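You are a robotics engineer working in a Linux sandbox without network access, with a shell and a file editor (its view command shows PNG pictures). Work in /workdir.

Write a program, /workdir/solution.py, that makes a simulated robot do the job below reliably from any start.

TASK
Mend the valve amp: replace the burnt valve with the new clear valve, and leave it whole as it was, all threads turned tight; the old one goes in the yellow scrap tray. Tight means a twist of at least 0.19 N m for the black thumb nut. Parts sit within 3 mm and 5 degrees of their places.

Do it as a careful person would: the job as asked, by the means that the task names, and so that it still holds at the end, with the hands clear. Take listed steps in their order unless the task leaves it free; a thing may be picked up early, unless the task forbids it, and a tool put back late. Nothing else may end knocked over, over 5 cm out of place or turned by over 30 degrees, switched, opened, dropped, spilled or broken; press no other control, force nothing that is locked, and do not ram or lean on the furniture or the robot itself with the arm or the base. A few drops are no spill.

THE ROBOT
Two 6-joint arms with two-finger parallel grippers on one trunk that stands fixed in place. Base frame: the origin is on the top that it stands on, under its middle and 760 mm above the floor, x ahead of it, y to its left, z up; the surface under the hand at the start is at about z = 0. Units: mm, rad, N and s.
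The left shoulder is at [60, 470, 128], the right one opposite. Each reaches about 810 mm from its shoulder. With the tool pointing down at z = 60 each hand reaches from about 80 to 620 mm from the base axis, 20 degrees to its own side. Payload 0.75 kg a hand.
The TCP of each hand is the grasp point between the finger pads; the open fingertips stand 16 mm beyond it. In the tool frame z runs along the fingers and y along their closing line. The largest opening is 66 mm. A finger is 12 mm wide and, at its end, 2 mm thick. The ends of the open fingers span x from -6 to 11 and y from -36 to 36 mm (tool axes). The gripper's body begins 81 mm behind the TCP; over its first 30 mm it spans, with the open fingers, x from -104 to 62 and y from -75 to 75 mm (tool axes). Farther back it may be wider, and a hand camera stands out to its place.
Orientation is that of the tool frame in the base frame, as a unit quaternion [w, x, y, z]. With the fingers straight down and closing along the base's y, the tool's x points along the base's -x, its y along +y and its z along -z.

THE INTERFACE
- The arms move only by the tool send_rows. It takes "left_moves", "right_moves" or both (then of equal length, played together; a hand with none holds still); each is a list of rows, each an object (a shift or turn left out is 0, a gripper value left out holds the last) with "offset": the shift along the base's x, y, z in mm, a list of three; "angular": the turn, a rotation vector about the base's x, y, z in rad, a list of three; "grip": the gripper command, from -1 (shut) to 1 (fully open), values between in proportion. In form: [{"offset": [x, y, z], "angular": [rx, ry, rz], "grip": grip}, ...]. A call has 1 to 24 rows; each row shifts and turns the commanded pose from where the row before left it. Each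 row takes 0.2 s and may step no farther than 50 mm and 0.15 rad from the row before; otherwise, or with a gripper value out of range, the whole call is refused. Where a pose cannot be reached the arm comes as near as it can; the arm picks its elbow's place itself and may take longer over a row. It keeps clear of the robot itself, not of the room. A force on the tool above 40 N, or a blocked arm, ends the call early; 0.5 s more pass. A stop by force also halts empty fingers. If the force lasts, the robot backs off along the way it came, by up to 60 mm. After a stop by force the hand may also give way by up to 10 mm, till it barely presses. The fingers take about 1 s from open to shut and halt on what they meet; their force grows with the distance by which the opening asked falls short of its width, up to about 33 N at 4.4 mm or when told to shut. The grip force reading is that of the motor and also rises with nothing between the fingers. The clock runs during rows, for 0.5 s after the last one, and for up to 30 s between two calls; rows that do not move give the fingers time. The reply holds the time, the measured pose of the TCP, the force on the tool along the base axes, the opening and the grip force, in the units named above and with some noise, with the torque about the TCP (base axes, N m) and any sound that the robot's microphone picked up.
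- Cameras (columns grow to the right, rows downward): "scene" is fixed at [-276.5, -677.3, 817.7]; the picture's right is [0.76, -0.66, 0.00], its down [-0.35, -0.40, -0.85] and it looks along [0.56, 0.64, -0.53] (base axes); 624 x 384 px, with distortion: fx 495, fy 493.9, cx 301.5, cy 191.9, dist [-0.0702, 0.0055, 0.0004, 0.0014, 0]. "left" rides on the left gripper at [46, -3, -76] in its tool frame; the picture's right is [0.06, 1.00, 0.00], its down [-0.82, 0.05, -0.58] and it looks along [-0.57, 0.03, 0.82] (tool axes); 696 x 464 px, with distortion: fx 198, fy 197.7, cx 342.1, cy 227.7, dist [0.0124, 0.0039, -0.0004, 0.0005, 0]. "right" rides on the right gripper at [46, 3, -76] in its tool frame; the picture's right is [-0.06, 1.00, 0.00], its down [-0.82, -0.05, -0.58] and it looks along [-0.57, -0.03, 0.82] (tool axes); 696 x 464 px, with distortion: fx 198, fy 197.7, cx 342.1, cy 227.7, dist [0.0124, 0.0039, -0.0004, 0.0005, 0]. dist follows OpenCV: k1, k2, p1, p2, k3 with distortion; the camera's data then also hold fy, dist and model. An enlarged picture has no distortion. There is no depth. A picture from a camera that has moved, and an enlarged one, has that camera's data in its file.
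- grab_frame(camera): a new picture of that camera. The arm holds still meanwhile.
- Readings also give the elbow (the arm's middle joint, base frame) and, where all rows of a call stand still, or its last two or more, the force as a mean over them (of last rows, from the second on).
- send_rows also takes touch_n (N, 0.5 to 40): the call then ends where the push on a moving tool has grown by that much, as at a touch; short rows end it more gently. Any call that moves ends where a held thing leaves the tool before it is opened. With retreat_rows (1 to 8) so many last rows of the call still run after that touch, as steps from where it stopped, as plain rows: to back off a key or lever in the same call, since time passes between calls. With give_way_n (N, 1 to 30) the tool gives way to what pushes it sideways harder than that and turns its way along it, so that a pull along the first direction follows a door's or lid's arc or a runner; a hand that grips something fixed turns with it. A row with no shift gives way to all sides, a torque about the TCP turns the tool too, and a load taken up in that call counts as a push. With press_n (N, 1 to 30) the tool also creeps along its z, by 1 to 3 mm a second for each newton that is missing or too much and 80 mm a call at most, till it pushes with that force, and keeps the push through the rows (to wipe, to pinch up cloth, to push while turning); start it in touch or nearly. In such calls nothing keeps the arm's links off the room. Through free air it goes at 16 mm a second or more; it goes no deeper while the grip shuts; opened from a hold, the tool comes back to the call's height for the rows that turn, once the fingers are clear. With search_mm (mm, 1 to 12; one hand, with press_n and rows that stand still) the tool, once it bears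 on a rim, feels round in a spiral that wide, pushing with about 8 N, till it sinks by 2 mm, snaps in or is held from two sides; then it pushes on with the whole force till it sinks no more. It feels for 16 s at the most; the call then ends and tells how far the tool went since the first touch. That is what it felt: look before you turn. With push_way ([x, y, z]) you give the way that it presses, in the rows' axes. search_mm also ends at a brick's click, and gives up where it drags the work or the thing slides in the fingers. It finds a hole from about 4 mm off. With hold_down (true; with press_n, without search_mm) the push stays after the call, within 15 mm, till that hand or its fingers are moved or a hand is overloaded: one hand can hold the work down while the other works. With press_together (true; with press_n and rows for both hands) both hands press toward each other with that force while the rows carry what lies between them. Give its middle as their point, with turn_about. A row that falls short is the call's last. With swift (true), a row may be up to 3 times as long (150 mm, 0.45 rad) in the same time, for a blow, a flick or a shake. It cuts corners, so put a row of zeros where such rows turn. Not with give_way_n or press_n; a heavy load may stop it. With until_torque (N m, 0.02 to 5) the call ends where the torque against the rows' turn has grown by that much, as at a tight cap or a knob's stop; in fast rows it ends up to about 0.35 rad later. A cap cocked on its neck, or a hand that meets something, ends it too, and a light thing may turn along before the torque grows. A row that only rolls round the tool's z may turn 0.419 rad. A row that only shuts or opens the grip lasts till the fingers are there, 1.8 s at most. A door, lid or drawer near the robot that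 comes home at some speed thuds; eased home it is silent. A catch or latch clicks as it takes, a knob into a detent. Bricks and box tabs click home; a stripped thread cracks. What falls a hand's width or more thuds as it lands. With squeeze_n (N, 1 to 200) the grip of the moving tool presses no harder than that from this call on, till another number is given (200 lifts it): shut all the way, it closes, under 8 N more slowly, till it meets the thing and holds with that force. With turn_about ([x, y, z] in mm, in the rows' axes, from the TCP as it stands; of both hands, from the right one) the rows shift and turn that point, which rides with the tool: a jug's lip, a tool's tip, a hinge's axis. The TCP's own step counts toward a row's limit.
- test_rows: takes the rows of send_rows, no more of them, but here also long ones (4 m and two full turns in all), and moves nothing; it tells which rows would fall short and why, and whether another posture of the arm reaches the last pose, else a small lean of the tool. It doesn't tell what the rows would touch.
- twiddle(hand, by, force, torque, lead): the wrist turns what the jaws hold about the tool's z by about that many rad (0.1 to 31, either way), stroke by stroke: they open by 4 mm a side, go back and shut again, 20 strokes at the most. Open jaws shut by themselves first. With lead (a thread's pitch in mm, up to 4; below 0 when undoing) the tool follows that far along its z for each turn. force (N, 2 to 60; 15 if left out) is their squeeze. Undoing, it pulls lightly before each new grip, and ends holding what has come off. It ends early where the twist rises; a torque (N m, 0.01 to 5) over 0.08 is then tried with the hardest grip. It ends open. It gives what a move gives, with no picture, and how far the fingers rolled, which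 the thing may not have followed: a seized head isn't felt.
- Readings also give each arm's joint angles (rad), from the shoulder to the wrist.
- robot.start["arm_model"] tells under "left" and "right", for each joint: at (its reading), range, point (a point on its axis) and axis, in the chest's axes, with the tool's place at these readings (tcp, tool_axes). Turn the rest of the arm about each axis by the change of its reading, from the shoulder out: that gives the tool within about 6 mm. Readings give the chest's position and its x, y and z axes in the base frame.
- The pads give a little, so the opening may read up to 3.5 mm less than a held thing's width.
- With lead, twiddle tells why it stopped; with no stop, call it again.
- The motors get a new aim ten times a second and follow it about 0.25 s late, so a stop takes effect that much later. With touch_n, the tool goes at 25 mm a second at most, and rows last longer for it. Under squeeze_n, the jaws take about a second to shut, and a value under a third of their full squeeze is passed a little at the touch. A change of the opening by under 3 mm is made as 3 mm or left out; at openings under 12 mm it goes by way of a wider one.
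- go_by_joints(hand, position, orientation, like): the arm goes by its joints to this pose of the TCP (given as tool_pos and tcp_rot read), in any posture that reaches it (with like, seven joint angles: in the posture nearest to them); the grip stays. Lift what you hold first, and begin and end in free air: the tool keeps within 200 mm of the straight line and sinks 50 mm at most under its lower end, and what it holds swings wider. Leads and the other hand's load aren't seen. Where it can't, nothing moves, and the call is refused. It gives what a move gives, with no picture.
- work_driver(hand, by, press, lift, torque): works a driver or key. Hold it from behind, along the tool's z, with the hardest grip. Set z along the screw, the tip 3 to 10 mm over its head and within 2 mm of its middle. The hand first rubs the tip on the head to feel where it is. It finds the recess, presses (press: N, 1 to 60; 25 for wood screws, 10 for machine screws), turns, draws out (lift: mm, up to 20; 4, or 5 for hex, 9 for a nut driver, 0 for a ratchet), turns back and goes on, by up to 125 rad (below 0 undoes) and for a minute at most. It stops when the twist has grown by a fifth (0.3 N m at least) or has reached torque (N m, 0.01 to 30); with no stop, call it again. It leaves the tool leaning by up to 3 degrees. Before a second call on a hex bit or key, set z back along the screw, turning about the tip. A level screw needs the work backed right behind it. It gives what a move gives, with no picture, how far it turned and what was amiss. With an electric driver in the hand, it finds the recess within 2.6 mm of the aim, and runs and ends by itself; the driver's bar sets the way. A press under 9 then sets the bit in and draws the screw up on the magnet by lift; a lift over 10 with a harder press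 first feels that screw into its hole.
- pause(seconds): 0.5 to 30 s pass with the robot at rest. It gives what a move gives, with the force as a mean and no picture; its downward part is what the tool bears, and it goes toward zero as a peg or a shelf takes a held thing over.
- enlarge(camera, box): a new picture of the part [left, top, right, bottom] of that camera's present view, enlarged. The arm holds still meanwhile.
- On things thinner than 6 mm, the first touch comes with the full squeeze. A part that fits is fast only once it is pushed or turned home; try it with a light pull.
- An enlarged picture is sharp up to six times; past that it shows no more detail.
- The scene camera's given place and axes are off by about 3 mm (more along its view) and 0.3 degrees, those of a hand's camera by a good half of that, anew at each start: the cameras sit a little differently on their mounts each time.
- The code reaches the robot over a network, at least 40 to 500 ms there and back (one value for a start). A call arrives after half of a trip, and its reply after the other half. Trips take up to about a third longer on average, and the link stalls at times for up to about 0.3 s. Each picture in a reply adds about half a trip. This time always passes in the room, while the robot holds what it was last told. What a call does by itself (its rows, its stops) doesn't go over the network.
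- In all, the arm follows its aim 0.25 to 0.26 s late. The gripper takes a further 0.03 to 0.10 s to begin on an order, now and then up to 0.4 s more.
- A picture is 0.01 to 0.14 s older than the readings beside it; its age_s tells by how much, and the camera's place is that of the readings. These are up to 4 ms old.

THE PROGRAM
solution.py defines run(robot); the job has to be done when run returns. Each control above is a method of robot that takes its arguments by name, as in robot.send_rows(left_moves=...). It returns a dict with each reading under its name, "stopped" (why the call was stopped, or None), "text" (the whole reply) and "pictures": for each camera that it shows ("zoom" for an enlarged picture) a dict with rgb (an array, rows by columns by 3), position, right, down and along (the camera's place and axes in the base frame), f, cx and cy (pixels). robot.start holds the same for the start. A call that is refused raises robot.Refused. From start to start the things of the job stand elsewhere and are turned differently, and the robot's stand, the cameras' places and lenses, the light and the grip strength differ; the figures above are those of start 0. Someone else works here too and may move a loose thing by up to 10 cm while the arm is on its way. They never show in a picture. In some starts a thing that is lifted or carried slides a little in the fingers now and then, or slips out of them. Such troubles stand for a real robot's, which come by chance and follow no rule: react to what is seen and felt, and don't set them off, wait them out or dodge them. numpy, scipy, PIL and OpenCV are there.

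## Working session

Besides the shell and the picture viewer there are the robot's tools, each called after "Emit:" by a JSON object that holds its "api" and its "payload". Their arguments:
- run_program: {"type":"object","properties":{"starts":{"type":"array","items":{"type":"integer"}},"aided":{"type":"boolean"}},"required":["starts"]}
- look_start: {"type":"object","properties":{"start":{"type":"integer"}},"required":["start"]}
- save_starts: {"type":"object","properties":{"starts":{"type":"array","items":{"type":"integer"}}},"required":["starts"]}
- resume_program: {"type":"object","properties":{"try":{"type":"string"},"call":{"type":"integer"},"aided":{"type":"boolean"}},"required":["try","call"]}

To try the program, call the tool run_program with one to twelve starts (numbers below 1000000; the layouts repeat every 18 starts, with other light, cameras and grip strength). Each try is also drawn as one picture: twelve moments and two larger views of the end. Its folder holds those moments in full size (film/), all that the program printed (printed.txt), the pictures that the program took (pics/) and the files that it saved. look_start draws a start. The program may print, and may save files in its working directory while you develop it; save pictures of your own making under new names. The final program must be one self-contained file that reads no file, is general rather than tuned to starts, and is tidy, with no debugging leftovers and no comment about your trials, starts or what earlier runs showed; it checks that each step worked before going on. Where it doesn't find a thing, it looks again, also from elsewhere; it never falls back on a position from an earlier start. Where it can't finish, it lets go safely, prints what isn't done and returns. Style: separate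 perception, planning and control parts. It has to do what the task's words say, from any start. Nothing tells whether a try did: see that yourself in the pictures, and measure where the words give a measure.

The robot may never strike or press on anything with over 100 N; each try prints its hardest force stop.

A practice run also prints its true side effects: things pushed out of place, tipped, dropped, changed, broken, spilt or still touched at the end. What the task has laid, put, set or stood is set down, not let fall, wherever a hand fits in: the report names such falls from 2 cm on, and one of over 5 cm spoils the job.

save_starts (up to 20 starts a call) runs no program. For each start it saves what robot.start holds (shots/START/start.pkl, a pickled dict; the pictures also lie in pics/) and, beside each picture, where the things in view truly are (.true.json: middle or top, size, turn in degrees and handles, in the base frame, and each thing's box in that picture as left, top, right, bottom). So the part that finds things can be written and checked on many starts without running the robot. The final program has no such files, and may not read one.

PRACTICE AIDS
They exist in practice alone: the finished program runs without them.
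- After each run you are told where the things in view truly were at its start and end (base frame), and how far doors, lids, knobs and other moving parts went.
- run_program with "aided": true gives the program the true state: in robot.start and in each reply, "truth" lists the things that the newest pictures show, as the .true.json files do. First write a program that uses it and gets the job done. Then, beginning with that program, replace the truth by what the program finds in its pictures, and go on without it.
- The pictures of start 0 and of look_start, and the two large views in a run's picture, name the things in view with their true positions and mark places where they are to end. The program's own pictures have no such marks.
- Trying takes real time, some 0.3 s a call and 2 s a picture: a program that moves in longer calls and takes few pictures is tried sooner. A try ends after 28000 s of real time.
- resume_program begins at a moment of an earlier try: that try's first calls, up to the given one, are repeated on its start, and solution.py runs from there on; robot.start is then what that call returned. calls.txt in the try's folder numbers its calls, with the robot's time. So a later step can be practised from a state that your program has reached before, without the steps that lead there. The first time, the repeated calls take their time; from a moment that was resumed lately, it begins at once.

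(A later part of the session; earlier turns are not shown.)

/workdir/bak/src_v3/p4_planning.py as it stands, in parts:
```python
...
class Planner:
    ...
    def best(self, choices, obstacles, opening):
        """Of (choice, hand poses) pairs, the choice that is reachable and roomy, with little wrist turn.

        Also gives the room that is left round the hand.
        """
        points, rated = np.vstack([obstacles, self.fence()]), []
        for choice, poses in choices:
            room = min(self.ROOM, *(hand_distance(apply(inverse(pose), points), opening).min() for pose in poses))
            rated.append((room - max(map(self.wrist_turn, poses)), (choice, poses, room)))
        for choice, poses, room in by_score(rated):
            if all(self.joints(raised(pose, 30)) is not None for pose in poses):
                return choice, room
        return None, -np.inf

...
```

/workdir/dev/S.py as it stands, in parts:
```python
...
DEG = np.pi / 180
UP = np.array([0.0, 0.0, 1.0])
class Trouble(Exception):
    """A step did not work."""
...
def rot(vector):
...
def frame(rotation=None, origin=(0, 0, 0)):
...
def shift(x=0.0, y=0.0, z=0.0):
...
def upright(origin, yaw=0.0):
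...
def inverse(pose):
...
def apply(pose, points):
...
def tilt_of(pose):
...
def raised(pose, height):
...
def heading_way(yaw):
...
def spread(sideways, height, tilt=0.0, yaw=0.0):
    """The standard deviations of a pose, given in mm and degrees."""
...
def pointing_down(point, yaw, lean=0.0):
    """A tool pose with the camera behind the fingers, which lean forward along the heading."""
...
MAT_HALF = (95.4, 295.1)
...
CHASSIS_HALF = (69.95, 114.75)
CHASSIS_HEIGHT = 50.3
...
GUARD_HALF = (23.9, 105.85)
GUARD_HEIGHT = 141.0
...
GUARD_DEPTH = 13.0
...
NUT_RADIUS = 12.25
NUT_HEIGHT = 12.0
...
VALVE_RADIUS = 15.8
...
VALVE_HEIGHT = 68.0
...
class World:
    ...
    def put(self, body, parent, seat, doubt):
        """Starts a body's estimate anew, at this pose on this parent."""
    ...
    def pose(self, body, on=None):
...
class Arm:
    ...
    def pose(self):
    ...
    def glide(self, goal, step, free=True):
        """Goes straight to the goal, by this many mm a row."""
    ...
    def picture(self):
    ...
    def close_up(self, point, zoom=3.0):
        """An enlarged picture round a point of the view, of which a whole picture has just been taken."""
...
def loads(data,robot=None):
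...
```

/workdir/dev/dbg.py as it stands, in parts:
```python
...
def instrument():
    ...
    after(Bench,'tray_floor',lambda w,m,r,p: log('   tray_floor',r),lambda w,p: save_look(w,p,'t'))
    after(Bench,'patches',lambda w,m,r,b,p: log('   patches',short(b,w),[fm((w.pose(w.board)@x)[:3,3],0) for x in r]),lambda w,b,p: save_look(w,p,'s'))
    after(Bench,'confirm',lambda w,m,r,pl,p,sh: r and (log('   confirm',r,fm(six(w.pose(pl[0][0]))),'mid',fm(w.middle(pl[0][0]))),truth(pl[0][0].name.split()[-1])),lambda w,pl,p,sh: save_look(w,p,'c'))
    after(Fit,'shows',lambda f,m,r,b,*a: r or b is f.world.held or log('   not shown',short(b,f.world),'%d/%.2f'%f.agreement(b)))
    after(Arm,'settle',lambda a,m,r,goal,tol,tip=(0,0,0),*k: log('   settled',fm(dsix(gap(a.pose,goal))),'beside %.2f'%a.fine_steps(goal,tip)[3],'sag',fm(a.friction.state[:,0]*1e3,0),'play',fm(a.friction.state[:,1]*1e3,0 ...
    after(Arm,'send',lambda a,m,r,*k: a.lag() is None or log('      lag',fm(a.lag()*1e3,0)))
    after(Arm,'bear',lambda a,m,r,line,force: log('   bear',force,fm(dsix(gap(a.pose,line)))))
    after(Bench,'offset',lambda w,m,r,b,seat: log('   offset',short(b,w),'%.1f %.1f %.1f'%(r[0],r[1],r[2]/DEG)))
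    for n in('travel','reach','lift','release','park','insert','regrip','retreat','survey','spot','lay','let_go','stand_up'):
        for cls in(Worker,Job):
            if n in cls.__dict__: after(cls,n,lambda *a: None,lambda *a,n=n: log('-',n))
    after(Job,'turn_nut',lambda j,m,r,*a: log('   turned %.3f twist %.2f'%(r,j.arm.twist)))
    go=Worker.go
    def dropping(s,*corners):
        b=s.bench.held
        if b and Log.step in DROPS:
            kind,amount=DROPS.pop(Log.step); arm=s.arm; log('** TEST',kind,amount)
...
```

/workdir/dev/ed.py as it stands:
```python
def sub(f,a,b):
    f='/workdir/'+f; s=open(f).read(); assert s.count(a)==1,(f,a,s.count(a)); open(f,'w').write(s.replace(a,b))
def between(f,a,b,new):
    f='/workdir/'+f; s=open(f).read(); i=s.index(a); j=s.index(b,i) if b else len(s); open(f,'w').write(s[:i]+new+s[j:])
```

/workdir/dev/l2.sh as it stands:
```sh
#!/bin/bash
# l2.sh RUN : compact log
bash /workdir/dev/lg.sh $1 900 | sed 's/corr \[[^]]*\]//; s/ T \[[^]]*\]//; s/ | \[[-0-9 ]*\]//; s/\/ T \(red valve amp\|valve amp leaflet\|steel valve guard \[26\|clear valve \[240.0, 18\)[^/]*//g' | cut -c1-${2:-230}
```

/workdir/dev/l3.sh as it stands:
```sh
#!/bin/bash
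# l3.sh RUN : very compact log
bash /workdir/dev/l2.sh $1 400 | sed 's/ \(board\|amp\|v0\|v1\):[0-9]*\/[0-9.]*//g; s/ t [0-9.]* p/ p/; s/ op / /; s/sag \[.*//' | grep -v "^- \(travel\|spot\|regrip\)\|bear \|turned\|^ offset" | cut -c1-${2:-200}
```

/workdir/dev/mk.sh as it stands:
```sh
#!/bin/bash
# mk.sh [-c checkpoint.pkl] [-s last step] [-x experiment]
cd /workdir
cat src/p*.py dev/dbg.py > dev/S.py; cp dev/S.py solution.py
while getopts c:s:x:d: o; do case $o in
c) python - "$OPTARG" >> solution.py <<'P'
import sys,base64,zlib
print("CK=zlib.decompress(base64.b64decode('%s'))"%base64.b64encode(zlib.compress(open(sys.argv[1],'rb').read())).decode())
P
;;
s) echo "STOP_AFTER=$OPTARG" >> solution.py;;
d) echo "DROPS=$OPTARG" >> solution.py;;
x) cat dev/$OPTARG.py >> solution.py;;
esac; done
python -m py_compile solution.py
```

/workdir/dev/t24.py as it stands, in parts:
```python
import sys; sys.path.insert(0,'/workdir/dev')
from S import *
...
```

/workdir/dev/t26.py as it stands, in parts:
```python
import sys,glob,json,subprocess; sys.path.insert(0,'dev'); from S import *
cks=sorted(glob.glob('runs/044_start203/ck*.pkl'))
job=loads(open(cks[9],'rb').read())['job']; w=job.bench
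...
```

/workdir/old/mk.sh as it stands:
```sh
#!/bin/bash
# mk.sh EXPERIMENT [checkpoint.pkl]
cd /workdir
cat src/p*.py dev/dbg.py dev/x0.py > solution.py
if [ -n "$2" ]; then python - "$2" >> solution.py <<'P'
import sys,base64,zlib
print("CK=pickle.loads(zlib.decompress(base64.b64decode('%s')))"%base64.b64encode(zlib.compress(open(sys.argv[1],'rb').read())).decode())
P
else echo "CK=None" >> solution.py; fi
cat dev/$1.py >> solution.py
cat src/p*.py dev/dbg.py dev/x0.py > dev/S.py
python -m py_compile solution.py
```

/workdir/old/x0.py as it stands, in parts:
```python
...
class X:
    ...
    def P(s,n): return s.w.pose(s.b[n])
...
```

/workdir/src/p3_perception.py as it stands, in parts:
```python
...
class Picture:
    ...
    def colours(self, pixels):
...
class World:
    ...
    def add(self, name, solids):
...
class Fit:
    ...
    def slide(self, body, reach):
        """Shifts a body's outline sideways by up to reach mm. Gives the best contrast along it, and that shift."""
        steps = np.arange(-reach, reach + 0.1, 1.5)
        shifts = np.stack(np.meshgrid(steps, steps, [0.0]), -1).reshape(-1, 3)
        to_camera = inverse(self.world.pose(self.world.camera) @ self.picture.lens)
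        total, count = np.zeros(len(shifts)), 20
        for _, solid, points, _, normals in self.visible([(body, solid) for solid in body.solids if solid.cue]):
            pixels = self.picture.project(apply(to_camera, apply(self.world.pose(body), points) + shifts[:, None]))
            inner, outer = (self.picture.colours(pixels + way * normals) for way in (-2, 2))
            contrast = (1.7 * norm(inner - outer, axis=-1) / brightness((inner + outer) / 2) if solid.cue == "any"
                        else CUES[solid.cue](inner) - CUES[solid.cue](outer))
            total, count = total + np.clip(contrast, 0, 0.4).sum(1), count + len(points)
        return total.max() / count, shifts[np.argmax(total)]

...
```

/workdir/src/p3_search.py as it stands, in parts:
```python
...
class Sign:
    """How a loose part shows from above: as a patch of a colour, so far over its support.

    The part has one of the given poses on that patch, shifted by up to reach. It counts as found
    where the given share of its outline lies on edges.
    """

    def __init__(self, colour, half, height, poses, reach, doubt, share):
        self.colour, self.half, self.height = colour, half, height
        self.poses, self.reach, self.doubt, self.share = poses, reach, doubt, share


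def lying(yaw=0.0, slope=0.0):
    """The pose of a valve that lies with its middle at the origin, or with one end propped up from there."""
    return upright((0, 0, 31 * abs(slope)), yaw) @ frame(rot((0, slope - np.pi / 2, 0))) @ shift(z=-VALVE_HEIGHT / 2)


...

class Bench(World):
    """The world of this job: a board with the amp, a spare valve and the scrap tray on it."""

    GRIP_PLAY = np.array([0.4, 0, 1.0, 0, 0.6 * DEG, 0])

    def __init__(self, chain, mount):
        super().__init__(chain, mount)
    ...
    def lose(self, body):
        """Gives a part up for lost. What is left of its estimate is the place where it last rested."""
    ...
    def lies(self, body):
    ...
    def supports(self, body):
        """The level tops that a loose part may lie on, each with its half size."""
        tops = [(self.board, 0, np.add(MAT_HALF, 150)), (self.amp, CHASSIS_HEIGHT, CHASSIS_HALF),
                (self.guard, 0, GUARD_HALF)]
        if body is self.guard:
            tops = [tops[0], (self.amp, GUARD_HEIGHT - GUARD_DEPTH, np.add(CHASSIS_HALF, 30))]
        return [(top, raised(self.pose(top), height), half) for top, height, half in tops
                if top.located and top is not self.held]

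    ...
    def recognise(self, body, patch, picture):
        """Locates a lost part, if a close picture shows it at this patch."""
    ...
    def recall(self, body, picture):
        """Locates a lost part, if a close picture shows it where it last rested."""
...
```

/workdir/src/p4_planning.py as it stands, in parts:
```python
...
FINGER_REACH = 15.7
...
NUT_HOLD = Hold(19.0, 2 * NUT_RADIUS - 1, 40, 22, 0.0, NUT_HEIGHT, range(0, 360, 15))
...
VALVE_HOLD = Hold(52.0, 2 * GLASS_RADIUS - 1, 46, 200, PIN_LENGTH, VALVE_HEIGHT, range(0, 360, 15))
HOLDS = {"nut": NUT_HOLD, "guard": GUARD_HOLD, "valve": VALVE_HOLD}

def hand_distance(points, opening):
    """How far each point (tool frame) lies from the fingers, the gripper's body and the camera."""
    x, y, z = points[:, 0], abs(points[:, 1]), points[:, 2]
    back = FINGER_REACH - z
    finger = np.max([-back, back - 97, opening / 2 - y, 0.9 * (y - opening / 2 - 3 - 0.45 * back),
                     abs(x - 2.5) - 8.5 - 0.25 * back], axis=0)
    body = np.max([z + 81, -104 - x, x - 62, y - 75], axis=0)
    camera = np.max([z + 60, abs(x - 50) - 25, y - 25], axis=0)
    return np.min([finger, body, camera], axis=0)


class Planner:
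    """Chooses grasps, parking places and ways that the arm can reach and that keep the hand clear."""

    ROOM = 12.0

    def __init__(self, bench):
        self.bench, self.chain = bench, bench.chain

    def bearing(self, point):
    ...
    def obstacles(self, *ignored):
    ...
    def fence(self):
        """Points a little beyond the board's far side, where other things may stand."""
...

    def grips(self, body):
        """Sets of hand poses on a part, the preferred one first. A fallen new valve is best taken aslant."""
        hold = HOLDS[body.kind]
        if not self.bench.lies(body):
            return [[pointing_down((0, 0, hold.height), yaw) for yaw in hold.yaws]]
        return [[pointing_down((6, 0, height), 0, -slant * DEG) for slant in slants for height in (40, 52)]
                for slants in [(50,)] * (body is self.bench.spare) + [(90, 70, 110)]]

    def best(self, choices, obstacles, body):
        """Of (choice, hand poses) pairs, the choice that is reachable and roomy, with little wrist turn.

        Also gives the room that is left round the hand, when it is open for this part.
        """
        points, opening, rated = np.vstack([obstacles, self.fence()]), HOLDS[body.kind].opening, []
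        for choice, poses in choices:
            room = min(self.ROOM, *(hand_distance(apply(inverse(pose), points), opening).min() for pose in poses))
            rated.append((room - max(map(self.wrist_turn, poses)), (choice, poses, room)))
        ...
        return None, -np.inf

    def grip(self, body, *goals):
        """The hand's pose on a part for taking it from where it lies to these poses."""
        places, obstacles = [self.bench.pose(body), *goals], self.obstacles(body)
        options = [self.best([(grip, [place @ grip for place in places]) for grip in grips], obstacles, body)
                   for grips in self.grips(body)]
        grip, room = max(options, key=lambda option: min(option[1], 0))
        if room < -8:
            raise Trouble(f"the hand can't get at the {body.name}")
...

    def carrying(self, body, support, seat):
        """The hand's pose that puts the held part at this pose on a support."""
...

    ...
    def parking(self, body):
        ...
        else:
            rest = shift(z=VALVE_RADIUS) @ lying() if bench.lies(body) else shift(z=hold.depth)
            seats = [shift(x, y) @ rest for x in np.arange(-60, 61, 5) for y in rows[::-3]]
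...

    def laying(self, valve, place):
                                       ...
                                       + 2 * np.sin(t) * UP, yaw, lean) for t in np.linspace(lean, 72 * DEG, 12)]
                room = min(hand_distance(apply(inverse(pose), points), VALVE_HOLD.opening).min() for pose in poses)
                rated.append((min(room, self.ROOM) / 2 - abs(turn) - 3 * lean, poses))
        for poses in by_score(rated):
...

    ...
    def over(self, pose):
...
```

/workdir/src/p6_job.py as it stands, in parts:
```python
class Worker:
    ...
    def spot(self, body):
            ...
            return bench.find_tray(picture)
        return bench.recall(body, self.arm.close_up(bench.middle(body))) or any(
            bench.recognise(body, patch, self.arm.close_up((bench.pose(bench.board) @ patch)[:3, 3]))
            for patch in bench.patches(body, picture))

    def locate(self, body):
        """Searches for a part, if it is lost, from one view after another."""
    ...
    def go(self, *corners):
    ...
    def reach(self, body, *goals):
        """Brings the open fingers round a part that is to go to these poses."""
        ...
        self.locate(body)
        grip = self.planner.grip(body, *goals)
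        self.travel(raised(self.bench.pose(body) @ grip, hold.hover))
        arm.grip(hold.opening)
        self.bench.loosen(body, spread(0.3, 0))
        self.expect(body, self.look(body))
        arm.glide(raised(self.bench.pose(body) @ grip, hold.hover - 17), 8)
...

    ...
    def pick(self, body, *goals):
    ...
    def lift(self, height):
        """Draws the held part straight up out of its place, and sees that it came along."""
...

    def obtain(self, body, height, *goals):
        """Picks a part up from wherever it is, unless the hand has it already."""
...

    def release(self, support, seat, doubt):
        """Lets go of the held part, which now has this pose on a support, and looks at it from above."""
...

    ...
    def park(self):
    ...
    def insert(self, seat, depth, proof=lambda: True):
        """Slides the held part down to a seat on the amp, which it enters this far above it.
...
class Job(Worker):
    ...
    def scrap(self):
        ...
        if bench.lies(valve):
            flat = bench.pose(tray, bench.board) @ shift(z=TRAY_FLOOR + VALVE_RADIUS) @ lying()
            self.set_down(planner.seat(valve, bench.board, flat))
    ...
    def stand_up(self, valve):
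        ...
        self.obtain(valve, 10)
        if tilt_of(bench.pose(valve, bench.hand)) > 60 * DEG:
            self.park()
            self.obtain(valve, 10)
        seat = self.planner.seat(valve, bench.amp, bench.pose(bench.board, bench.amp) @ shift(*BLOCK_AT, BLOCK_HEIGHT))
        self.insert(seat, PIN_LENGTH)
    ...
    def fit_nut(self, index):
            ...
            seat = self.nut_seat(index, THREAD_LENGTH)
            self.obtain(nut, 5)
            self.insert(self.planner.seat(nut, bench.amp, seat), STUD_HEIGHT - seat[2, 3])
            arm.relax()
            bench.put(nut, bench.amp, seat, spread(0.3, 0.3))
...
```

View /tmp/m.png

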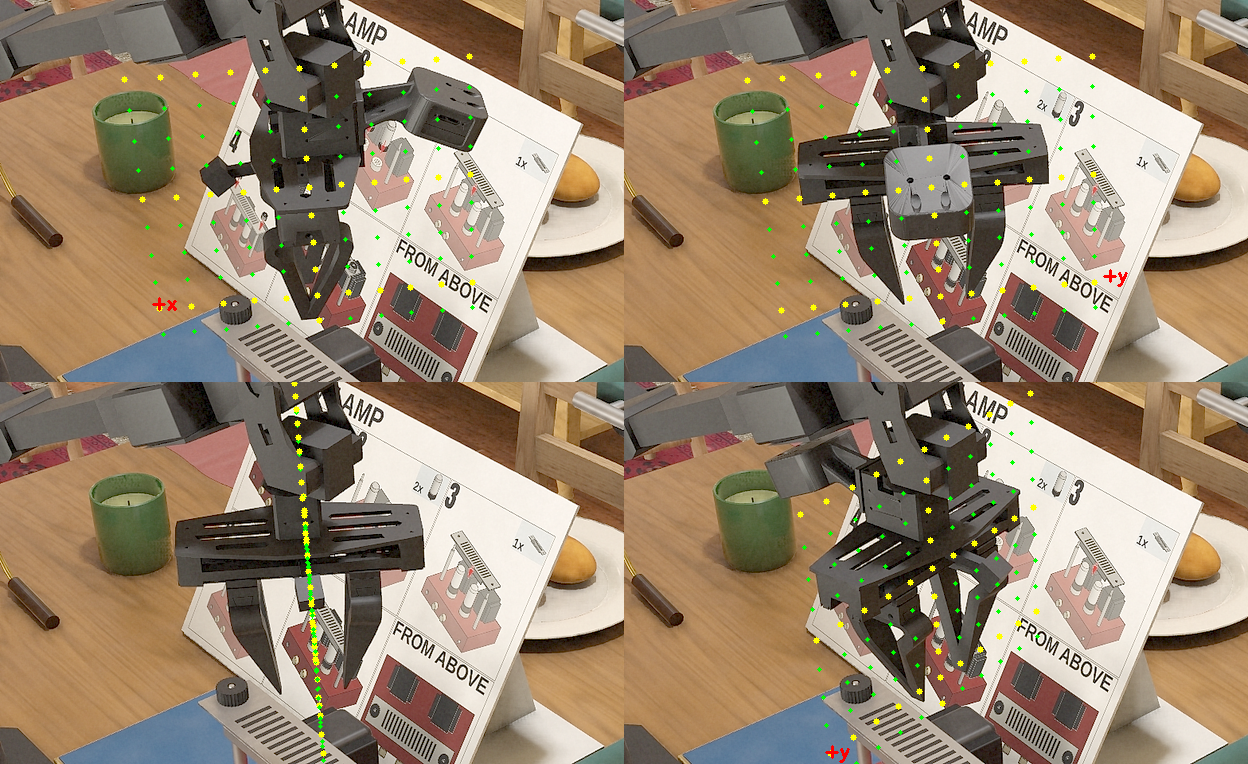

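```bash
cd /workdir && cp -r src bak/src_v4 && cat > /tmp/e1.py <<'E'
import sys; sys.path.insert(0,'/workdir/dev')
from ed import *
f='src/p4_planning.py'
between(f,'def hand_distance','class Planner','''def hand_distance(points, opening):
    """How far each point (tool frame) lies from the fingers, their crossbar, the camera and the bracket opposite."""
    x, y, z = points[:, 0], abs(points[:, 1]), points[:, 2]
    back = FINGER_REACH - z
    finger = np.max([-back, opening / 2 - y, 0.9 * (y - opening / 2 - np.minimum(3 + 0.45 * back, 25)),
                     0.95 * (abs(x) - np.minimum(7 + 0.33 * back, 29))], axis=0)
    crossbar = np.max([z + 78, abs(x) - 36, y - 76], axis=0)
    camera = np.max([z + 60, abs(x - 50) - 20, y - 14], axis=0)
    bracket = np.max([z + 85, abs(x + 70) - 39, y - 28], axis=0)
    return np.min([finger, crossbar, camera, bracket], axis=0)


def fingertips_at(height, yaw, lean):
    """A tool pose with the fingertips just past the z axis, and their lower corners at this height."""
    tips = 3.5 * np.sin(lean) * heading_way(yaw) + (height + 6 * abs(np.sin(lean))) * UP
    return pointing_down(tips, yaw, lean) @ shift(z=-FINGER_REACH)


''')
between(f,'    def grips(self, body):','    def best(','''    def grips(self, body):
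        """Sets of hand poses on a part, the preferred one first. A fallen new valve is best taken aslant."""
        hold, leans = HOLDS[body.kind], [np.radians(each) for each in ([0], [-18, 18], [-35, 35])]
        if body.kind == "nut" and self.bench.lies(body):
            return [[inverse(lying(NUT_HEIGHT)) @ fingertips_at(3, yaw * DEG, lean)
                     for yaw in (-90, 90) for lean in pair] for pair in leans]
        if body.kind == "nut":
            return [[fingertips_at(hold.height - FINGER_REACH, yaw, lean) for yaw in hold.yaws for lean in pair]
                    for pair in leans]
        if self.bench.lies(body):
            return [[pointing_down((6, 0, height), 0, -slant * DEG) for slant in slants for height in (40, 52)]
                    for slants in [(50,)] * (body is self.bench.spare) + [(90, 70, 110)]]
        return [[pointing_down((0, 0, hold.height), yaw) for yaw in hold.yaws]]

''')
sub(f,'''        options = [self.best([(grip, [place @ grip for place in places]) for grip in grips], obstacles, body)
                   for grips in self.grips(body)]
        grip, room = max(options, key=lambda option: min(option[1], 0))
''','''        shadows, options = np.vstack([obstacles - depth * UP for depth in (0, 40, 80)]), []
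        for grips in self.grips(body):
            options.append(self.best([(grip, [place @ grip for place in places]) for grip in grips],
                                     shadows[shadows[:, 2] > 0], body))
            if options[-1][1] > 2:
                break
        grip, room = max(options, key=lambda option: option[1])
''')
sub(f,'''        """The hand's pose on a part for taking it from where it lies to these poses."""''','''        """The hand's pose on a part for taking it, from above, from where it lies to these poses."""''')
sub(f,'@ lying() if','@ lying(VALVE_HEIGHT) if')
sub('src/p6_job.py','@ lying()','@ lying(VALVE_HEIGHT)')
f='src/p3_search.py'
between(f,'def lying(','class Bench','''def lying(length, yaw=0.0, slope=0.0):
    """The pose of a round part that lies with its middle at the origin, or with one end propped up from there."""
    middle = upright((0, 0, 0.45 * length * abs(slope)), yaw)
    return middle @ frame(rot((0, slope - np.pi / 2, 0))) @ shift(z=-length / 2)


FALLEN_NUTS = [shift(z=-8.0), *(raised(lying(NUT_HEIGHT, yaw * DEG), NUT_RADIUS - 8.0) for yaw in range(0, 360, 15))]
FALLEN_VALVES = [lying(VALVE_HEIGHT, yaw * DEG, slope * DEG) @ shift(z=18)
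                 for yaw in range(0, 360, 8) for slope in (-22, 0, 22, 42)]
SIGNS = {
    "nut": Sign("dark", (NUT_RADIUS + 3,), 8.0, FALLEN_NUTS, 7.5, spread(2.5, 3, 4), 0.66),
    "guard": Sign("grey", GUARD_HALF, GUARD_DEPTH, [shift()], 6, spread(4, 6, 8, 4), 0.68),
    "valve": Sign("dark", (VALVE_RADIUS + 3,), VALVE_RADIUS, FALLEN_VALVES, 21, (5, 2, 3, 4 * DEG, 10 * DEG, 0), 0.54),
}


''')
E
python /tmp/e1.py; bash dev/mk.sh; cat > dev/t28.py <<'E'
import sys,glob; sys.path.insert(0,'dev'); from S import *
cks=sorted(glob.glob('runs/044_start203/ck*.pkl'))
job=loads(open(cks[int(sys.argv[1])],'rb').read())['job']; w=job.bench; P=job.planner; nut=w.nuts[0]
best=Planner.best; rooms=[]
def b(s,*a): r=best(s,*a); rooms.append(r[1]); return r
Planner.best=b
for x in range(110,-131,-20):
    row=''
    for y in range(-230,171,20):
        z=CHASSIS_HEIGHT if abs(x)<70 and abs(y)<115 else 0 if abs(x)<100 else -11
        w.put(nut,w.amp,shift(x,y,z),spread(0,0)); rooms.clear()
        o=P.obstacles(nut)-apply(w.pose(nut),(0,0,7))
        if ((norm(o[:,:2],axis=1)<12)&(abs(o[:,2])<5.5)).any() or (20<x<66 and 20<abs(y)<90): row+='  #'; continue
        try: g=P.grip(nut); row+='%3s'%('%d'%(round(tilt_of(g)/DEG/17))+('!' if max(rooms)<-2 else '?' if max(rooms)<1 else ''))
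        except Trouble: row+='  X'
    print('%4d'%x,row,flush=True)
E
(time python dev/t28.py 1) 2>&1 | head -15 & python dev/t25.py 045_start103 6 > /tmp/a.txt; cp /tmp/m.png /tmp/m1.png; python dev/t25.py 045_start101 9 >> /tmp/a.txt; wait; cat /tmp/a.txt
```

```text
 110  2! 1! 1!  1  2 2! 0! 0! 2! 0! 0! 0! 0! 0! 2! 0! 0! 0! 0! 1? 1?
  90   #  #  # 1!  2 0!  X  X  X  X  X  X  X  X  X  X  X  X 2!  1  1
  70   #  #  # 0?  1 1?  #  #  #  #  #  #  #  #  #  #  #  #  2  1  0
  50   #  #  #  0  0  1  1  #  #  #  # 0? 0?  #  #  #  #  1  1  0  0
  30   #  #  #  0  0  1  1  #  #  #  #  X 1!  #  #  #  #  1  1  0  0
  10   #  #  # 0!  1 1?  1  X  #  #  #  X  X  X  #  # 2!  2  2  1  0
 -10   #  #  #  #  1 1!  1  #  X  #  #  X  X  #  #  X  #  2  2  1  0
 -30  0!  #  #  # 2? 2! 2?  # 2!  #  #  #  #  #  # 2!  # 2?  2  1  1
 -50   0  # 2!  # 1? 2!  1  2 2?  #  # 2? 2?  # 2? 2?  2  1  2  1  0
 -70   0  #  #  #  1 2?  #  #  #  #  #  #  #  #  #  #  #  #  1  0  0
 -90   0  0  0  0  1  1  2  2 2? 2? 2? 2? 2? 2? 2? 2?  2  2  1  0  0
-110   0  0  0  0  0  0  1  1  1  1  1  1  1  1  1  1  1  1  0  0  0
-130   0  0  0  0  0  0  0  0  0  0  0  0  0  0  0  0  0  0  0  0  0

real	0m18.500s
045_start103/L081s nut0 [263 -28 24] 37/0.46 | [194 60 74] 28/0.46 | [274 -19 23] 18/0.33 | [208 -3 23] 25/0.32
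045_start103/L088s nut0 OK [257 7 24] 62/0.77 | [233 61 165] 103/0.50 | [300 65 74] 16/0.44 | [209 3 23] 28/0.36
045_start103/L095s nut0 [235 -1 24] 26/0.81 | [219 57 74] 70/0.63 | [225 31 23] 15/0.20 | [208 89 74] 72/0.32
045_start103/L102s nut0 [253 15 23] 28/0.86 | [231 7 23] 28/0.43 | [231 139 74] 26/0.27 | [211 158 74] 29/0.24
045_start103/L109s nut0 [209 63 74] 68/0.53 | [235 -3 23] 37/0.70 | [215 89 74] 72/0.49 | [216 142 74] 70/0.64
045_start103/L116s nut0 [270 -33 24] 22/0.41 | [440 278 12] 22/0.41 | OK [406 179 12] 56/0.68 | [264 202 74] 18/0.33
045_start101/L314s nut0 OK [242 211 152] 78/0.73
045_start101/L438s nut1 [221 225 73] 18/0.28 | OK [412 181 11] 49/0.76 | [241 181 164] 40/0.85 | [212 191 73] 27/0.41
045_start101/L445s nut1 [210 281 23] 28/0.36 | [281 371 23] 60/0.03 | [308 390 23] 58/0.09 | [418 313 12] 21/0.38
045_start101/L452s nut1 [240 305 23] 27/1.00 | [218 220 73] 72/0.57 | [184 368 23] 27/0.37 | [236 265 73] 34/0.68
045_start101/L459s nut1 [230 259 73] 70/0.66 | [278 281 23] 28/0.46 | [351 362 22] 26/0.23 | [408 313 12] 24/0.33
045_start101/L466s nut1 [236 295 23] 56/0.38 | [94 417 12] 25/0.32 | [207 211 73] 25/0.44 | [103 382 12] 59/0.63
045_start101/L473s nut1 OK [241 293 23] 59/0.86 | [219 181 73] 55/0.40 | [213 66 62] 47/0.36 | [221 141 73] 15/0.13
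045_start101/L480s nut1 [218 255 73] 19/0.26 | [216 206 73] 21/0.14 | [237 302 23] 38/0.61 | [227 69 73] 68/0.63
045_start101/L487s nut1 [240 293 23] 58/0.64 | [228 261 23] 40/0.42 | [495 450 12] 52/0.54 | [422 405 12] 56/0.34
```

```bash
cd /workdir && cat > /tmp/e1.py <<'E'
import sys; sys.path.insert(0,'/workdir/dev')
from ed import *
f='src/p4_planning.py'
sub(f,'''def fingertips_at(''','''def room_for(poses, points, hold):
    """The least distance between these points and the hand at these poses, when it is open for a hold."""
    return min(hand_distance(apply(inverse(pose), points), hold.opening).min() for pose in poses)


def fingertips_at(''')
sub(f,'''        points, opening, rated = np.vstack([obstacles, self.fence()]), HOLDS[body.kind].opening, []
''','''        points, rated = np.vstack([obstacles, self.fence()]), []
''')
sub(f,'''min(self.ROOM, *(hand_distance(apply(inverse(pose), points), opening).min() for pose in poses))''','''min(self.ROOM, room_for(poses, points, HOLDS[body.kind]))''')
sub(f,'''                room = min(hand_distance(apply(inverse(pose), points), VALVE_HOLD.opening).min() for pose in poses)
                rated.append((min(room, self.ROOM) / 2 - abs(turn) - 3 * lean, poses))''','''                rated.append((min(room_for(poses, points, VALVE_HOLD), self.ROOM) / 2 - abs(turn) - 3 * lean, poses))''')
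sub(f,'''    def carrying(''','''    def aside(self, body, way):
        """The pose of the open hand round a part, shifted along its closing line to the roomier side."""
        return max((self.bench.pose(self.bench.hand) @ shift(y=side * way) for side in (-1, 1)),
                   key=lambda pose: room_for([pose], self.obstacles(body), HOLDS[body.kind]))

    def carrying(''')
sub(f,'''        grip, room = max(options, key=lambda option: option[1])
        if room < -8:
            raise Trouble(f"the hand can't get at the {body.name}")
        return grip
''','''        grip, room = max(options, key=lambda option: option[1])
        return grip if room > -8 else None
''')
sub(f,'from where it lies to these poses."""','from where it lies to these poses; or None."""')
f='src/p6_job.py'
sub(f,'''        grip = self.planner.grip(body, *goals)
''','''        grip = self.planner.grip(body, *goals)
        if grip is None:
            self.bench.lose(body)
            raise Trouble(f"the hand can't get at the {body.name}")
''')
sub(f,'''        return bench.recall(body, self.arm.close_up(bench.middle(body))) or any(
            bench.recognise(body, patch, self.arm.close_up((bench.pose(bench.board) @ patch)[:3, 3]))
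''','''        zoom = SIGNS[body.kind].zoom
        return bench.recall(body, self.arm.close_up(bench.middle(body), zoom)) or any(
            bench.recognise(body, patch, self.arm.close_up((bench.pose(bench.board) @ patch)[:3, 3], zoom))
''')
between(f,'    def obtain(','    def release(','''    def topple(self, nut):
        """Tips over a nut that stands on its rim."""
        self.reach(nut)
        self.arm.glide(self.planner.aside(nut, NUT_HOLD.opening / 2 + 6), 3, free=False)
        self.bench.lose(nut)
        self.go(self.planner.over(self.arm.pose))

    def obtain(self, body, height, *goals):
        """Picks a part up from wherever it is, unless the hand has it already."""
        self.locate(body)
        if body is not self.bench.held:
            if body.kind == "nut" and self.bench.lies(body):
                self.topple(body)
            self.pick(body, *goals)
            self.lift(height)

    def straighten(self, body, most):
        """Sets the held part down in a roomy place and takes it anew, if it is more aslant in the hand than this."""
        if tilt_of(self.bench.pose(body, self.bench.hand)) > most:
            self.park()
            self.obtain(body, 10)

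''')
sub(f,'''        if tilt_of(bench.pose(valve, bench.hand)) > 60 * DEG:
            self.park()
            self.obtain(valve, 10)
''','''        self.straighten(valve, 60 * DEG)
''')
sub(f,'''            self.obtain(nut, 5)
''','''            self.obtain(nut, 5)
            self.straighten(nut, 8 * DEG)
''')
f='src/p3_search.py'
sub(f,'''    where the given share of its outline lies on edges.
''','''    where the given share of its outline lies on edges, in a picture with the given zoom.
''')
sub(f,'''doubt, share):
        self.colour''','''doubt, share, zoom=3.0):
        self.colour''')
sub(f,'self.doubt, self.share = poses, reach, doubt, share','self.doubt, self.share, self.zoom = poses, reach, doubt, share, zoom')
sub(f,'spread(2.5, 3, 4), 0.66)','spread(2.5, 3, 4), 0.66, 5.5)')
sub(f,'''        tops = [(self.board, 0, np.add(MAT_HALF, 150)), (self.amp, CHASSIS_HEIGHT, CHASSIS_HALF),
                (self.guard, 0, GUARD_HALF)]
        if body is self.guard:
            tops = [tops[0], (self.amp, GUARD_HEIGHT - GUARD_DEPTH, np.add(CHASSIS_HALF, 30))]
        return [(top, raised(self.pose(top), height), half) for top, height, half in tops
                if top.located and top is not self.held]''','''        tops = [(self.board, shift(-60), np.add(MAT_HALF, (90, 150))),
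                (self.amp, shift(z=CHASSIS_HEIGHT), CHASSIS_HALF), (self.guard, shift(), GUARD_HALF)]
        if body is self.guard:
            tops = [tops[0], (self.amp, shift(z=GUARD_HEIGHT - GUARD_DEPTH), np.add(CHASSIS_HALF, 30))]
        return [(top, self.pose(top) @ at, half) for top, at, half in tops if top.located and top is not self.held]''')
f='src/p3_perception.py'
sub(f,'''            inner, outer = (self.picture.colours(pixels + way * normals) for way in (-2, 2))''','''            across = normals * self.picture.focal[0] / 300
            inner, outer = self.picture.colours(pixels - across), self.picture.colours(pixels + across)''')
sub('dev/dbg.py',"'stand_up')","'stand_up','topple')")
E
python /tmp/e1.py; ls runs/045_start10[1-4]/ck*; bash dev/mk.sh -c runs/045_start103/ck080.pkl -s 1
```

```text
runs/045_start101/ck000.pkl
runs/045_start101/ck005.pkl
runs/045_start101/ck077.pkl
runs/045_start101/ck146.pkl
runs/045_start101/ck167.pkl
runs/045_start101/ck191.pkl
runs/045_start101/ck195.pkl
runs/045_start101/ck215.pkl
runs/045_start101/ck225.pkl
runs/045_start101/ck266.pkl
runs/045_start101/ck290.pkl
runs/045_start101/ck312.pkl
runs/045_start101/ck416.pkl
runs/045_start101/ck436.pkl
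runs/045_start101/ck538.pkl
runs/045_start101/ck640.pkl
runs/045_start101/ck742.pkl
runs/045_start102/ck000.pkl
runs/045_start102/ck005.pkl
runs/045_start102/ck085.pkl
runs/045_start102/ck128.pkl
runs/045_start102/ck133.pkl
runs/045_start102/ck138.pkl
runs/045_start103/ck000.pkl
runs/045_start103/ck005.pkl
runs/045_start103/ck079.pkl
runs/045_start103/ck181.pkl
runs/045_start103/ck283.pkl
runs/045_start103/ck385.pkl
runs/045_start104/ck000.pkl
runs/045_start104/ck005.pkl
runs/045_start104/ck094.pkl
runs/045_start104/ck102.pkl
runs/045_start104/ck107.pkl
runs/045_start104/ck112.pklTraceback (most recent call last):
  File "<stdin>", line 2, in <module>
FileNotFoundError: [Errno 2] No such file or directory: 'runs/045_start103/ck080.pkl'
```

```bash
cd /workdir && bash dev/mk.sh -c runs/045_start103/ck079.pkl -s 1
```

```text
(no output)
```

Emit:
{"api": "resume_program", "payload": {"try": "045_start103", "call": 79, "aided": true}}

```text
start 103: the program ran to its end; ended at 307 s after 171 calls; force stops 12, the hardest at 48 N; side effects: none; picture: runs/047_start103/film.png
truly, at the start (base frame, mm): red valve amp middle [258.0, 150.0, 88.0], turned -90.0 degrees; steel valve guard middle [240.0, 150.0, 146.0], turned -90.0 degrees; clear valve middle [240.0, 186.0, 103.0], turned -90.0 degrees; clear valve middle [220.0, -35.0, 54.0], turned -90.0 degrees; black thumb nut middle [240.0, 242.0, 158.0], turned -90.0 degrees; black thumb nut middle [240.0, 58.0, 158.0], turned -90.0 degrees; burnt valve middle [240.0, 114.0, 103.0], turned -90.0 degrees; amp scrap top [309.0, -82.0, 15.0], turned -90.0 degrees; music box lid middle [268.0, -630.0, 80.0], turned to -0.0 degrees (shut 0.0, open 100.0); coffee mill crank middle [490.0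, -383.0, 101.0], turned to 0.0 degrees (shut 0.0, open 360.0); coffee bean jar middle [470.0, -470.0, 50.0], turned -90.0 degrees; music box crank middle [280.0, -657.0, 40.0], turned to 0.0 degrees (shut 0.0, open 360.0); music box middle [270.0, -630.0, 38.0], turned -90.0 degrees; valve amp leaflet middle [464.0, 356.0, 133.0], turned -90.0 degrees; coffee pot middle [270.0, -263.0, 45.0], turned 90.0 degrees; tea glass middle [450.0, -620.0, 43.0], turned 90.0 degrees
truly, at the end (base frame, mm): red valve amp middle [257.0, 157.0, 88.0], turned -90.0 degrees; steel valve guard middle [239.0, 157.0, 146.0], turned -90.0 degrees; clear valve middle [239.0, 193.0, 103.0], turned -90.0 degrees; clear valve middle [202.0, 4.0, 37.0], turned 112.0 degrees; black thumb nut middle [239.0, 249.0, 158.0], turned -90.0 degrees; black thumb nut middle [238.0, 5.0, 23.0], turned -19.0 degrees; burnt valve middle [239.0, 121.0, 103.0], turned -90.0 degrees; amp scrap top [308.0, -81.0, 15.0], turned -90.0 degrees; yellow scrap tray middle [308.0, -81.0, 22.0], turned -90.0 degrees; repair work board middle [264.0, 157.0, 13.0], turned -90.0 degrees; soda bottle middle [520.0, -60.0, 98.0], turned 90.0 degrees; music box lid middle [268.0, -630.0, 80.0], turned to -0.0 degrees (shut 0.0, open 100.0); coffee pot middle [270.0, -263.0, 45.0], turned 90.0 degrees; coffee mill crank middle [490.0, -383.0, 101.0], turned to 0.0 degrees (shut 0.0, open 360.0); coffee bean jar middle [470.0, -470.0, 50.0], turned -90.0 degrees; music box crank middle [280.0, -657.0, 40.0], turned to 0.0 degrees (shut 0.0, open 360.0)
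truly, parts that move: music box lid turns from 0 (shut) to 100 (open) degrees: -0 at the start, -0 to -0 on the way, -0 at the end; coffee mill crank turns from 0 (shut) to 360 (open) degrees: 0 at the start, 0 to 0 on the way, 0 at the end; music box crank turns from 0 (shut) to 360 (open) degrees: 0 at the start, 0 to 0 on the way, 0 at the end; soda stand head slides from 0 (shut) to 150 (open) mm: 0 at the start, 0 to 0 on the way, 0 at the end; soda siphon stand gas button slides from 0 (shut) to 6 (open) mm: -0 at the start, -0 to -0 on the way, -0 at the end
Trouble: the hand can't get at the thumb nut.
Trouble: the arm was stopped on its way.
Trouble: the fingers did not shut on the thumb nut.
Trouble: the fingers did not shut on the thumb nut.
Trouble: a pose is out of the arm's reach.
Not done: take off the first thumb nut; take off the second thumb nut; take off the guard; tell which valve is burnt; pull the burnt valve; lay the burnt valve in the scrap tray; plug in the new valve; put the guard back; screw the first thumb nut tight; screw the second thumb nut tight; take the hand away.
```

```bash
cd /workdir && bash dev/l3.sh 047_start103 190 | grep -v "not shown nut0 [0-9]*/0.[0-4]\|discover\|^- \(survey\|retreat\)" | awk '!/^#[0-9]+ [0-9]+r /||/STOP/' | head -90
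```

```text
== STEP 1 take off the first thumb nut call 79
#80 look guard:206/1.00 nut1:32/0.50 new:18/0.78 | hand [-19.2 5.3 323.7 -0.3 -0.3 0.1] 
 patches nut0 ['[264 -23 19]', '[220 69 69]', '[294 -18 19]', '[219 -0 19]']
 not shown nut0 105/0.60
#87 look guard:225/0.98 nut1:34/0.65 new:20/0.45 | hand [-16.7 -91.3 273.5 0.3 0.2 -0.1] 
 patches nut0 ['[242 5 19]', '[238 65 160]', '[307 61 69]', '[192 -10 19]']
 confirm True [251.6 5.2 24.1 -72.0 -67.4 -72.1] mid [251.6 5.2 24.1] / T black thumb nut [240.0, 242.0, 158.0] -90.0 0 / T black thumb nut [237.0, 3.0, 23.0] -6.0 90
- topple
- reach
!! TROUBLE Trouble the hand can't get at the thumb nut
#91 go_by_joints p [248.0 61.6 279.5] J6 1.107 F [0.5 -0.1 2.4] 66.0 0.1 
== STEP 1 take off the first thumb nut call 94
#95 look guard:208/0.99 nut1:32/0.56 new:20/0.60 | hand [-19.3 6.3 320.6 -0.0 -0.0 0.1] 
 patches nut0 ['[274 -18 19]', '[227 69 70]', '[229 4 19]', '[222 117 70]']
#102 look guard:196/0.98 nut1:34/0.62 new:22/0.86 | hand [-71.2 -151.5 276.2 0.3 -10.0 0.1] 
 confirm True [252.6 5.7 23.6 -71.2 -66.4 -72.8] mid [252.6 5.7 23.6] / T black thumb nut [240.0, 242.0, 158.0] -90.0 0 / T black thumb nut [237.0, 3.0, 23.0] -6.0 90
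- topple
- reach
#106 12r [53.2 -1.0 -218.9] 0.09 p [234.8 -10.1 108.3] J6 -2.187 F [-0.8 -4.2 -4.3] 65.2 0.1 STOP stopped in row 12 (left hand): the force on the tool passed its limit at 40 N (the readings 
!! TROUBLE Trouble the arm was stopped on its way
#109 go_by_joints p [238.0 -9.3 186.7] J6 -1.962 F [0.2 0.1 2.0] 66.0 0.0 {'stops so far': '1, the hardest at 40 N'}
== STEP 1 take off the first thumb nut call 114
- topple
- reach
#119 look nut0:27/0.85 new:31/0.10 | hand [-21.6 -149.2 55.2 5.8 34.6 173.5] 
#120 look nut0:87/0.91 new:62/0.06 | hand [-21.6 -149.2 55.1 5.7 34.7 173.6] 
#123 look nut0:29/1.00 new:14/0.00 | hand [-20.5 -146.9 45.2 4.6 34.5 172.8] 
#124 2r [1.8 1.1 -8.6] 0.02 p [246.6 7.6 59.1] J6 -2.257 F [0.2 -2.6 3.4] 39.1 0.1 STOP stopped in row 2 (left hand): the force on the tool passed its limit at 42 N (the readings are from af
#126 2r [-0.6 0.1 -5.3] -0.00 p [247.0 7.2 59.1] J6 -2.258 F [1.5 -0.4 3.6] 39.8 0.2 STOP stopped in row 2 (left hand): the force on the tool passed its limit at 40 N (the readings are from 
#130 2r [-0.6 0.1 -3.4] -0.00 p [246.9 7.3 58.9] J6 -2.253 F [2.2 -3.0 4.2] 39.6 0.1 STOP stopped in row 2 (left hand): the force on the tool passed its limit at 40 N (the readings are from 
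#131 2r [6.4 12.6 -55.6] -0.01 p [247.0 7.2 59.0] J6 -2.257 F [1.9 -1.9 3.7] 39.9 0.1 STOP stopped in row 2 (left hand): the force on the tool passed its limit at 41 N (the readings are from
 settled [-1.3 0.3 -13.4 0.2 0.9 -0.6] beside 1.63 
#132 9r [5.2 -15.6 -42.0] -0.01 p [253.8 0.4 44.5] J6 -2.232 F [3.7 -7.3 -0.9] 40.0 0.7 STOP stopped in row 7 (left hand): the force on the tool passed its limit at 40 N (the readings are fr
- reach
#134 look new:46/0.11 | hand [1.3 -155.9 173.0 -4.3 29.8 175.0] 
 confirm True [248.9 4.9 24.6 -72.0 -66.7 -72.7] mid [248.9 4.9 24.6] / T black thumb nut [240.0, 245.0, 158.0] -90.0 0 / T black thumb nut [237.0, 6.0, 23.0] -6.0 90
#138 look nut0:66/0.82 new:30/0.00 | hand [-29.2 -142.5 56.3 5.6 35.3 173.3] 
#139 look nut0:185/0.79 new:105/0.02 | hand [-29.0 -142.4 56.2 5.6 35.3 173.3] 
#142 look nut0:27/0.70 new:31/0.26 | hand [-16.0 -149.3 45.1 2.9 33.6 174.4] 
#147 2r [-0.3 0.7 -5.7] 0.00 p [246.4 6.5 66.5] J6 -2.278 F [1.8 -2.7 5.2] 39.9 0.0 STOP stopped in row 2 (left hand): the force on the tool passed its limit at 40 N (the readings are from a
#148 2r [-1.1 7.1 -62.6] -0.02 p [245.8 6.0 67.9] J6 -2.274 F [-0.6 -0.5 1.7] 39.9 0.0 STOP stopped in row 2 (left hand): the force on the tool passed its limit at 48 N (the readings are fro
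 settled [-1.1 2.1 -21.0 2.1 -4.5 -1.0] beside 1.32 
!! TROUBLE Trouble the fingers did not shut on the thumb nut
#152 go_by_joints p [247.6 4.1 183.3] J6 -1.953 F [1.3 -1.5 0.9] 16.1 0.1 {'stops so far': '8, the hardest at 48 N'}
== STEP 1 take off the first thumb nut call 157
#158 look guard:206/0.98 nut1:33/0.52 new:20/0.05 | hand [-15.4 3.8 322.6 -1.0 0.2 -0.3] 
 not shown nut0 2/1.00
 patches nut0 ['[269 -16 20]', '[299 -13 20]', '[225 72 70]', '[157 182 9]']
#165 look guard:165/0.99 nut1:34/0.47 new:26/0.19 | hand [-71.1 -159.0 252.1 2.7 -9.8 -0.1] 
 confirm True [249.8 5.6 25.0 -72.8 -66.6 -73.2] mid [249.8 5.6 25.0] / T black thumb nut [239.0, 246.0, 158.0] -90.0 0 / T black thumb nut [237.0, 6.0, 23.0] -7.0 90
- topple
- reach
#171 look nut0:26/0.85 new:51/0.08 | hand [-21.4 -152.6 62.9 4.8 35.4 172.9] 
#172 look nut0:83/0.87 new:136/0.04 | hand [-21.4 -152.5 62.9 4.8 35.2 172.8] 
#175 look nut0:30/0.30 new:15/0.07 | hand [-16.0 -147.2 44.0 4.0 34.6 173.6] 
#176 look nut0:30/0.33 new:16/0.00 | hand [-16.1 -147.3 44.0 4.0 34.6 173.6] 
#177 look nut0:92/0.63 new:28/0.00 | hand [-15.9 -147.4 44.0 4.0 34.6 173.6] 
#180 2r [-1.5 -0.3 -3.4] -0.01 p [249.6 12.4 58.8] J6 -2.272 F [1.6 -2.9 4.1] 39.1 0.1 STOP stopped in row 2 (left hand): the force on the tool passed its limit at 40 N (the readings are fro
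#183 2r [-1.0 0.1 -3.5] -0.01 p [248.1 11.2 62.6] J6 -2.285 F [0.7 -1.7 3.3] 40.0 0.0 STOP stopped in row 2 (left hand): the force on the tool passed its limit at 40 N (the readings are from
#184 2r [-2.4 4.9 -49.9] -0.04 p [247.5 10.9 63.7] J6 -2.290 F [-0.3 -2.7 3.0] 40.0 0.0 STOP stopped in row 2 (left hand): the force on the tool passed its limit at 44 N (the readings are fr
#185 2r [-1.9 5.1 -51.1] -0.04 p [246.9 10.7 64.9] J6 -2.295 F [0.5 -0.9 2.0] 40.0 0.1 STOP stopped in row 2 (left hand): the force on the tool passed its limit at 40 N (the readings are fro
 settled [-1.4 0.3 -16.8 2.0 -2.9 -1.0] beside 2.22 
- reach
#188 look guard:24/0.67 new:45/0.00 | hand [-5.6 -174.1 200.6 -11.0 31.8 172.8] 
 patches nut0 ['[239 13 20]', '[267 -24 20]', '[194 23 20]', '[197 -9 20]']
 not shown nut0 148/0.56
#197 look guard:212/0.98 nut1:34/0.65 new:22/0.27 | hand [-66.1 -151.3 282.2 1.6 -9.4 -1.9] 
 patches nut0 ['[195 -33 19]', '[252 14 19]', '[240 42 19]', '[243 69 70]']
 confirm True [254.0 17.5 24.3 55.5 -77.1 55.5] mid [254.0 17.5 24.3] / T black thumb nut [239.0, 249.0, 158.0] -90.0 0 / T black thumb nut [239.0, 8.0, 23.0] -20.0 90
#205 look nut0:35/0.80 new:13/0.00 | hand [-26.3 -146.6 33.2 13.7 34.5 163.4] 
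#206 look nut0:112/0.81 new:28/0.00 | hand [-26.2 -146.6 33.2 13.6 34.5 163.4] 
#209 look nut0:31/0.87 new:13/0.15 | hand [-18.0 -152.4 32.7 11.9 33.1 159.9] 
 settled [0.1 0.1 -0.3 0.2 -0.3 -0.1] beside 0.15 
!! TROUBLE Trouble the fingers did not shut on the thumb nut
#216 go_by_joints p [249.4 8.2 121.8] J6 -2.297 F [0.2 0.5 0.8] 27.6 0.1 {'stops so far': '12, the hardest at 48 N'}
== STEP 1 take off the first thumb nut call 221
#222 look guard:206/1.00 nut1:33/0.52 new:19/0.11 | hand [-16.4 3.9 324.5 -1.0 -0.2 0.2] 
 not shown nut0 5/0.80
 patches nut0 ['[272 -15 20]', '[194 0 20]', '[225 75 70]', '[349 -17 20]']
#229 look guard:186/0.98 nut1:34/0.65 new:29/0.10 | hand [-65.7 -148.0 255.2 2.5 -9.2 -0.4] 
 confirm True [253.2 15.8 23.9 56.3 -76.8 56.2] mid [253.2 15.8 23.9] / T black thumb nut [239.0, 249.0, 158.0] -90.0 0 / T black thumb nut [238.0, 5.0, 23.0] -19.0 90
- topple
- reach
#235 look nut0:25/0.72 new:57/0.09 | hand [-18.1 -156.6 63.8 11.6 32.7 160.8] 
#236 look nut0:81/0.78 new:155/0.03 | hand [-17.8 -156.5 63.8 11.6 32.7 160.8] 
#239 look nut0:31/0.58 new:25/0.28 | hand [-19.2 -153.9 32.0 11.7 33.6 160.7] 
 settled [-0.6 1.3 -1.0 0.4 -1.2 -0.2] beside 1.21 
!! TROUBLE Trouble a pose is out of the arm's reach
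- let_go
```

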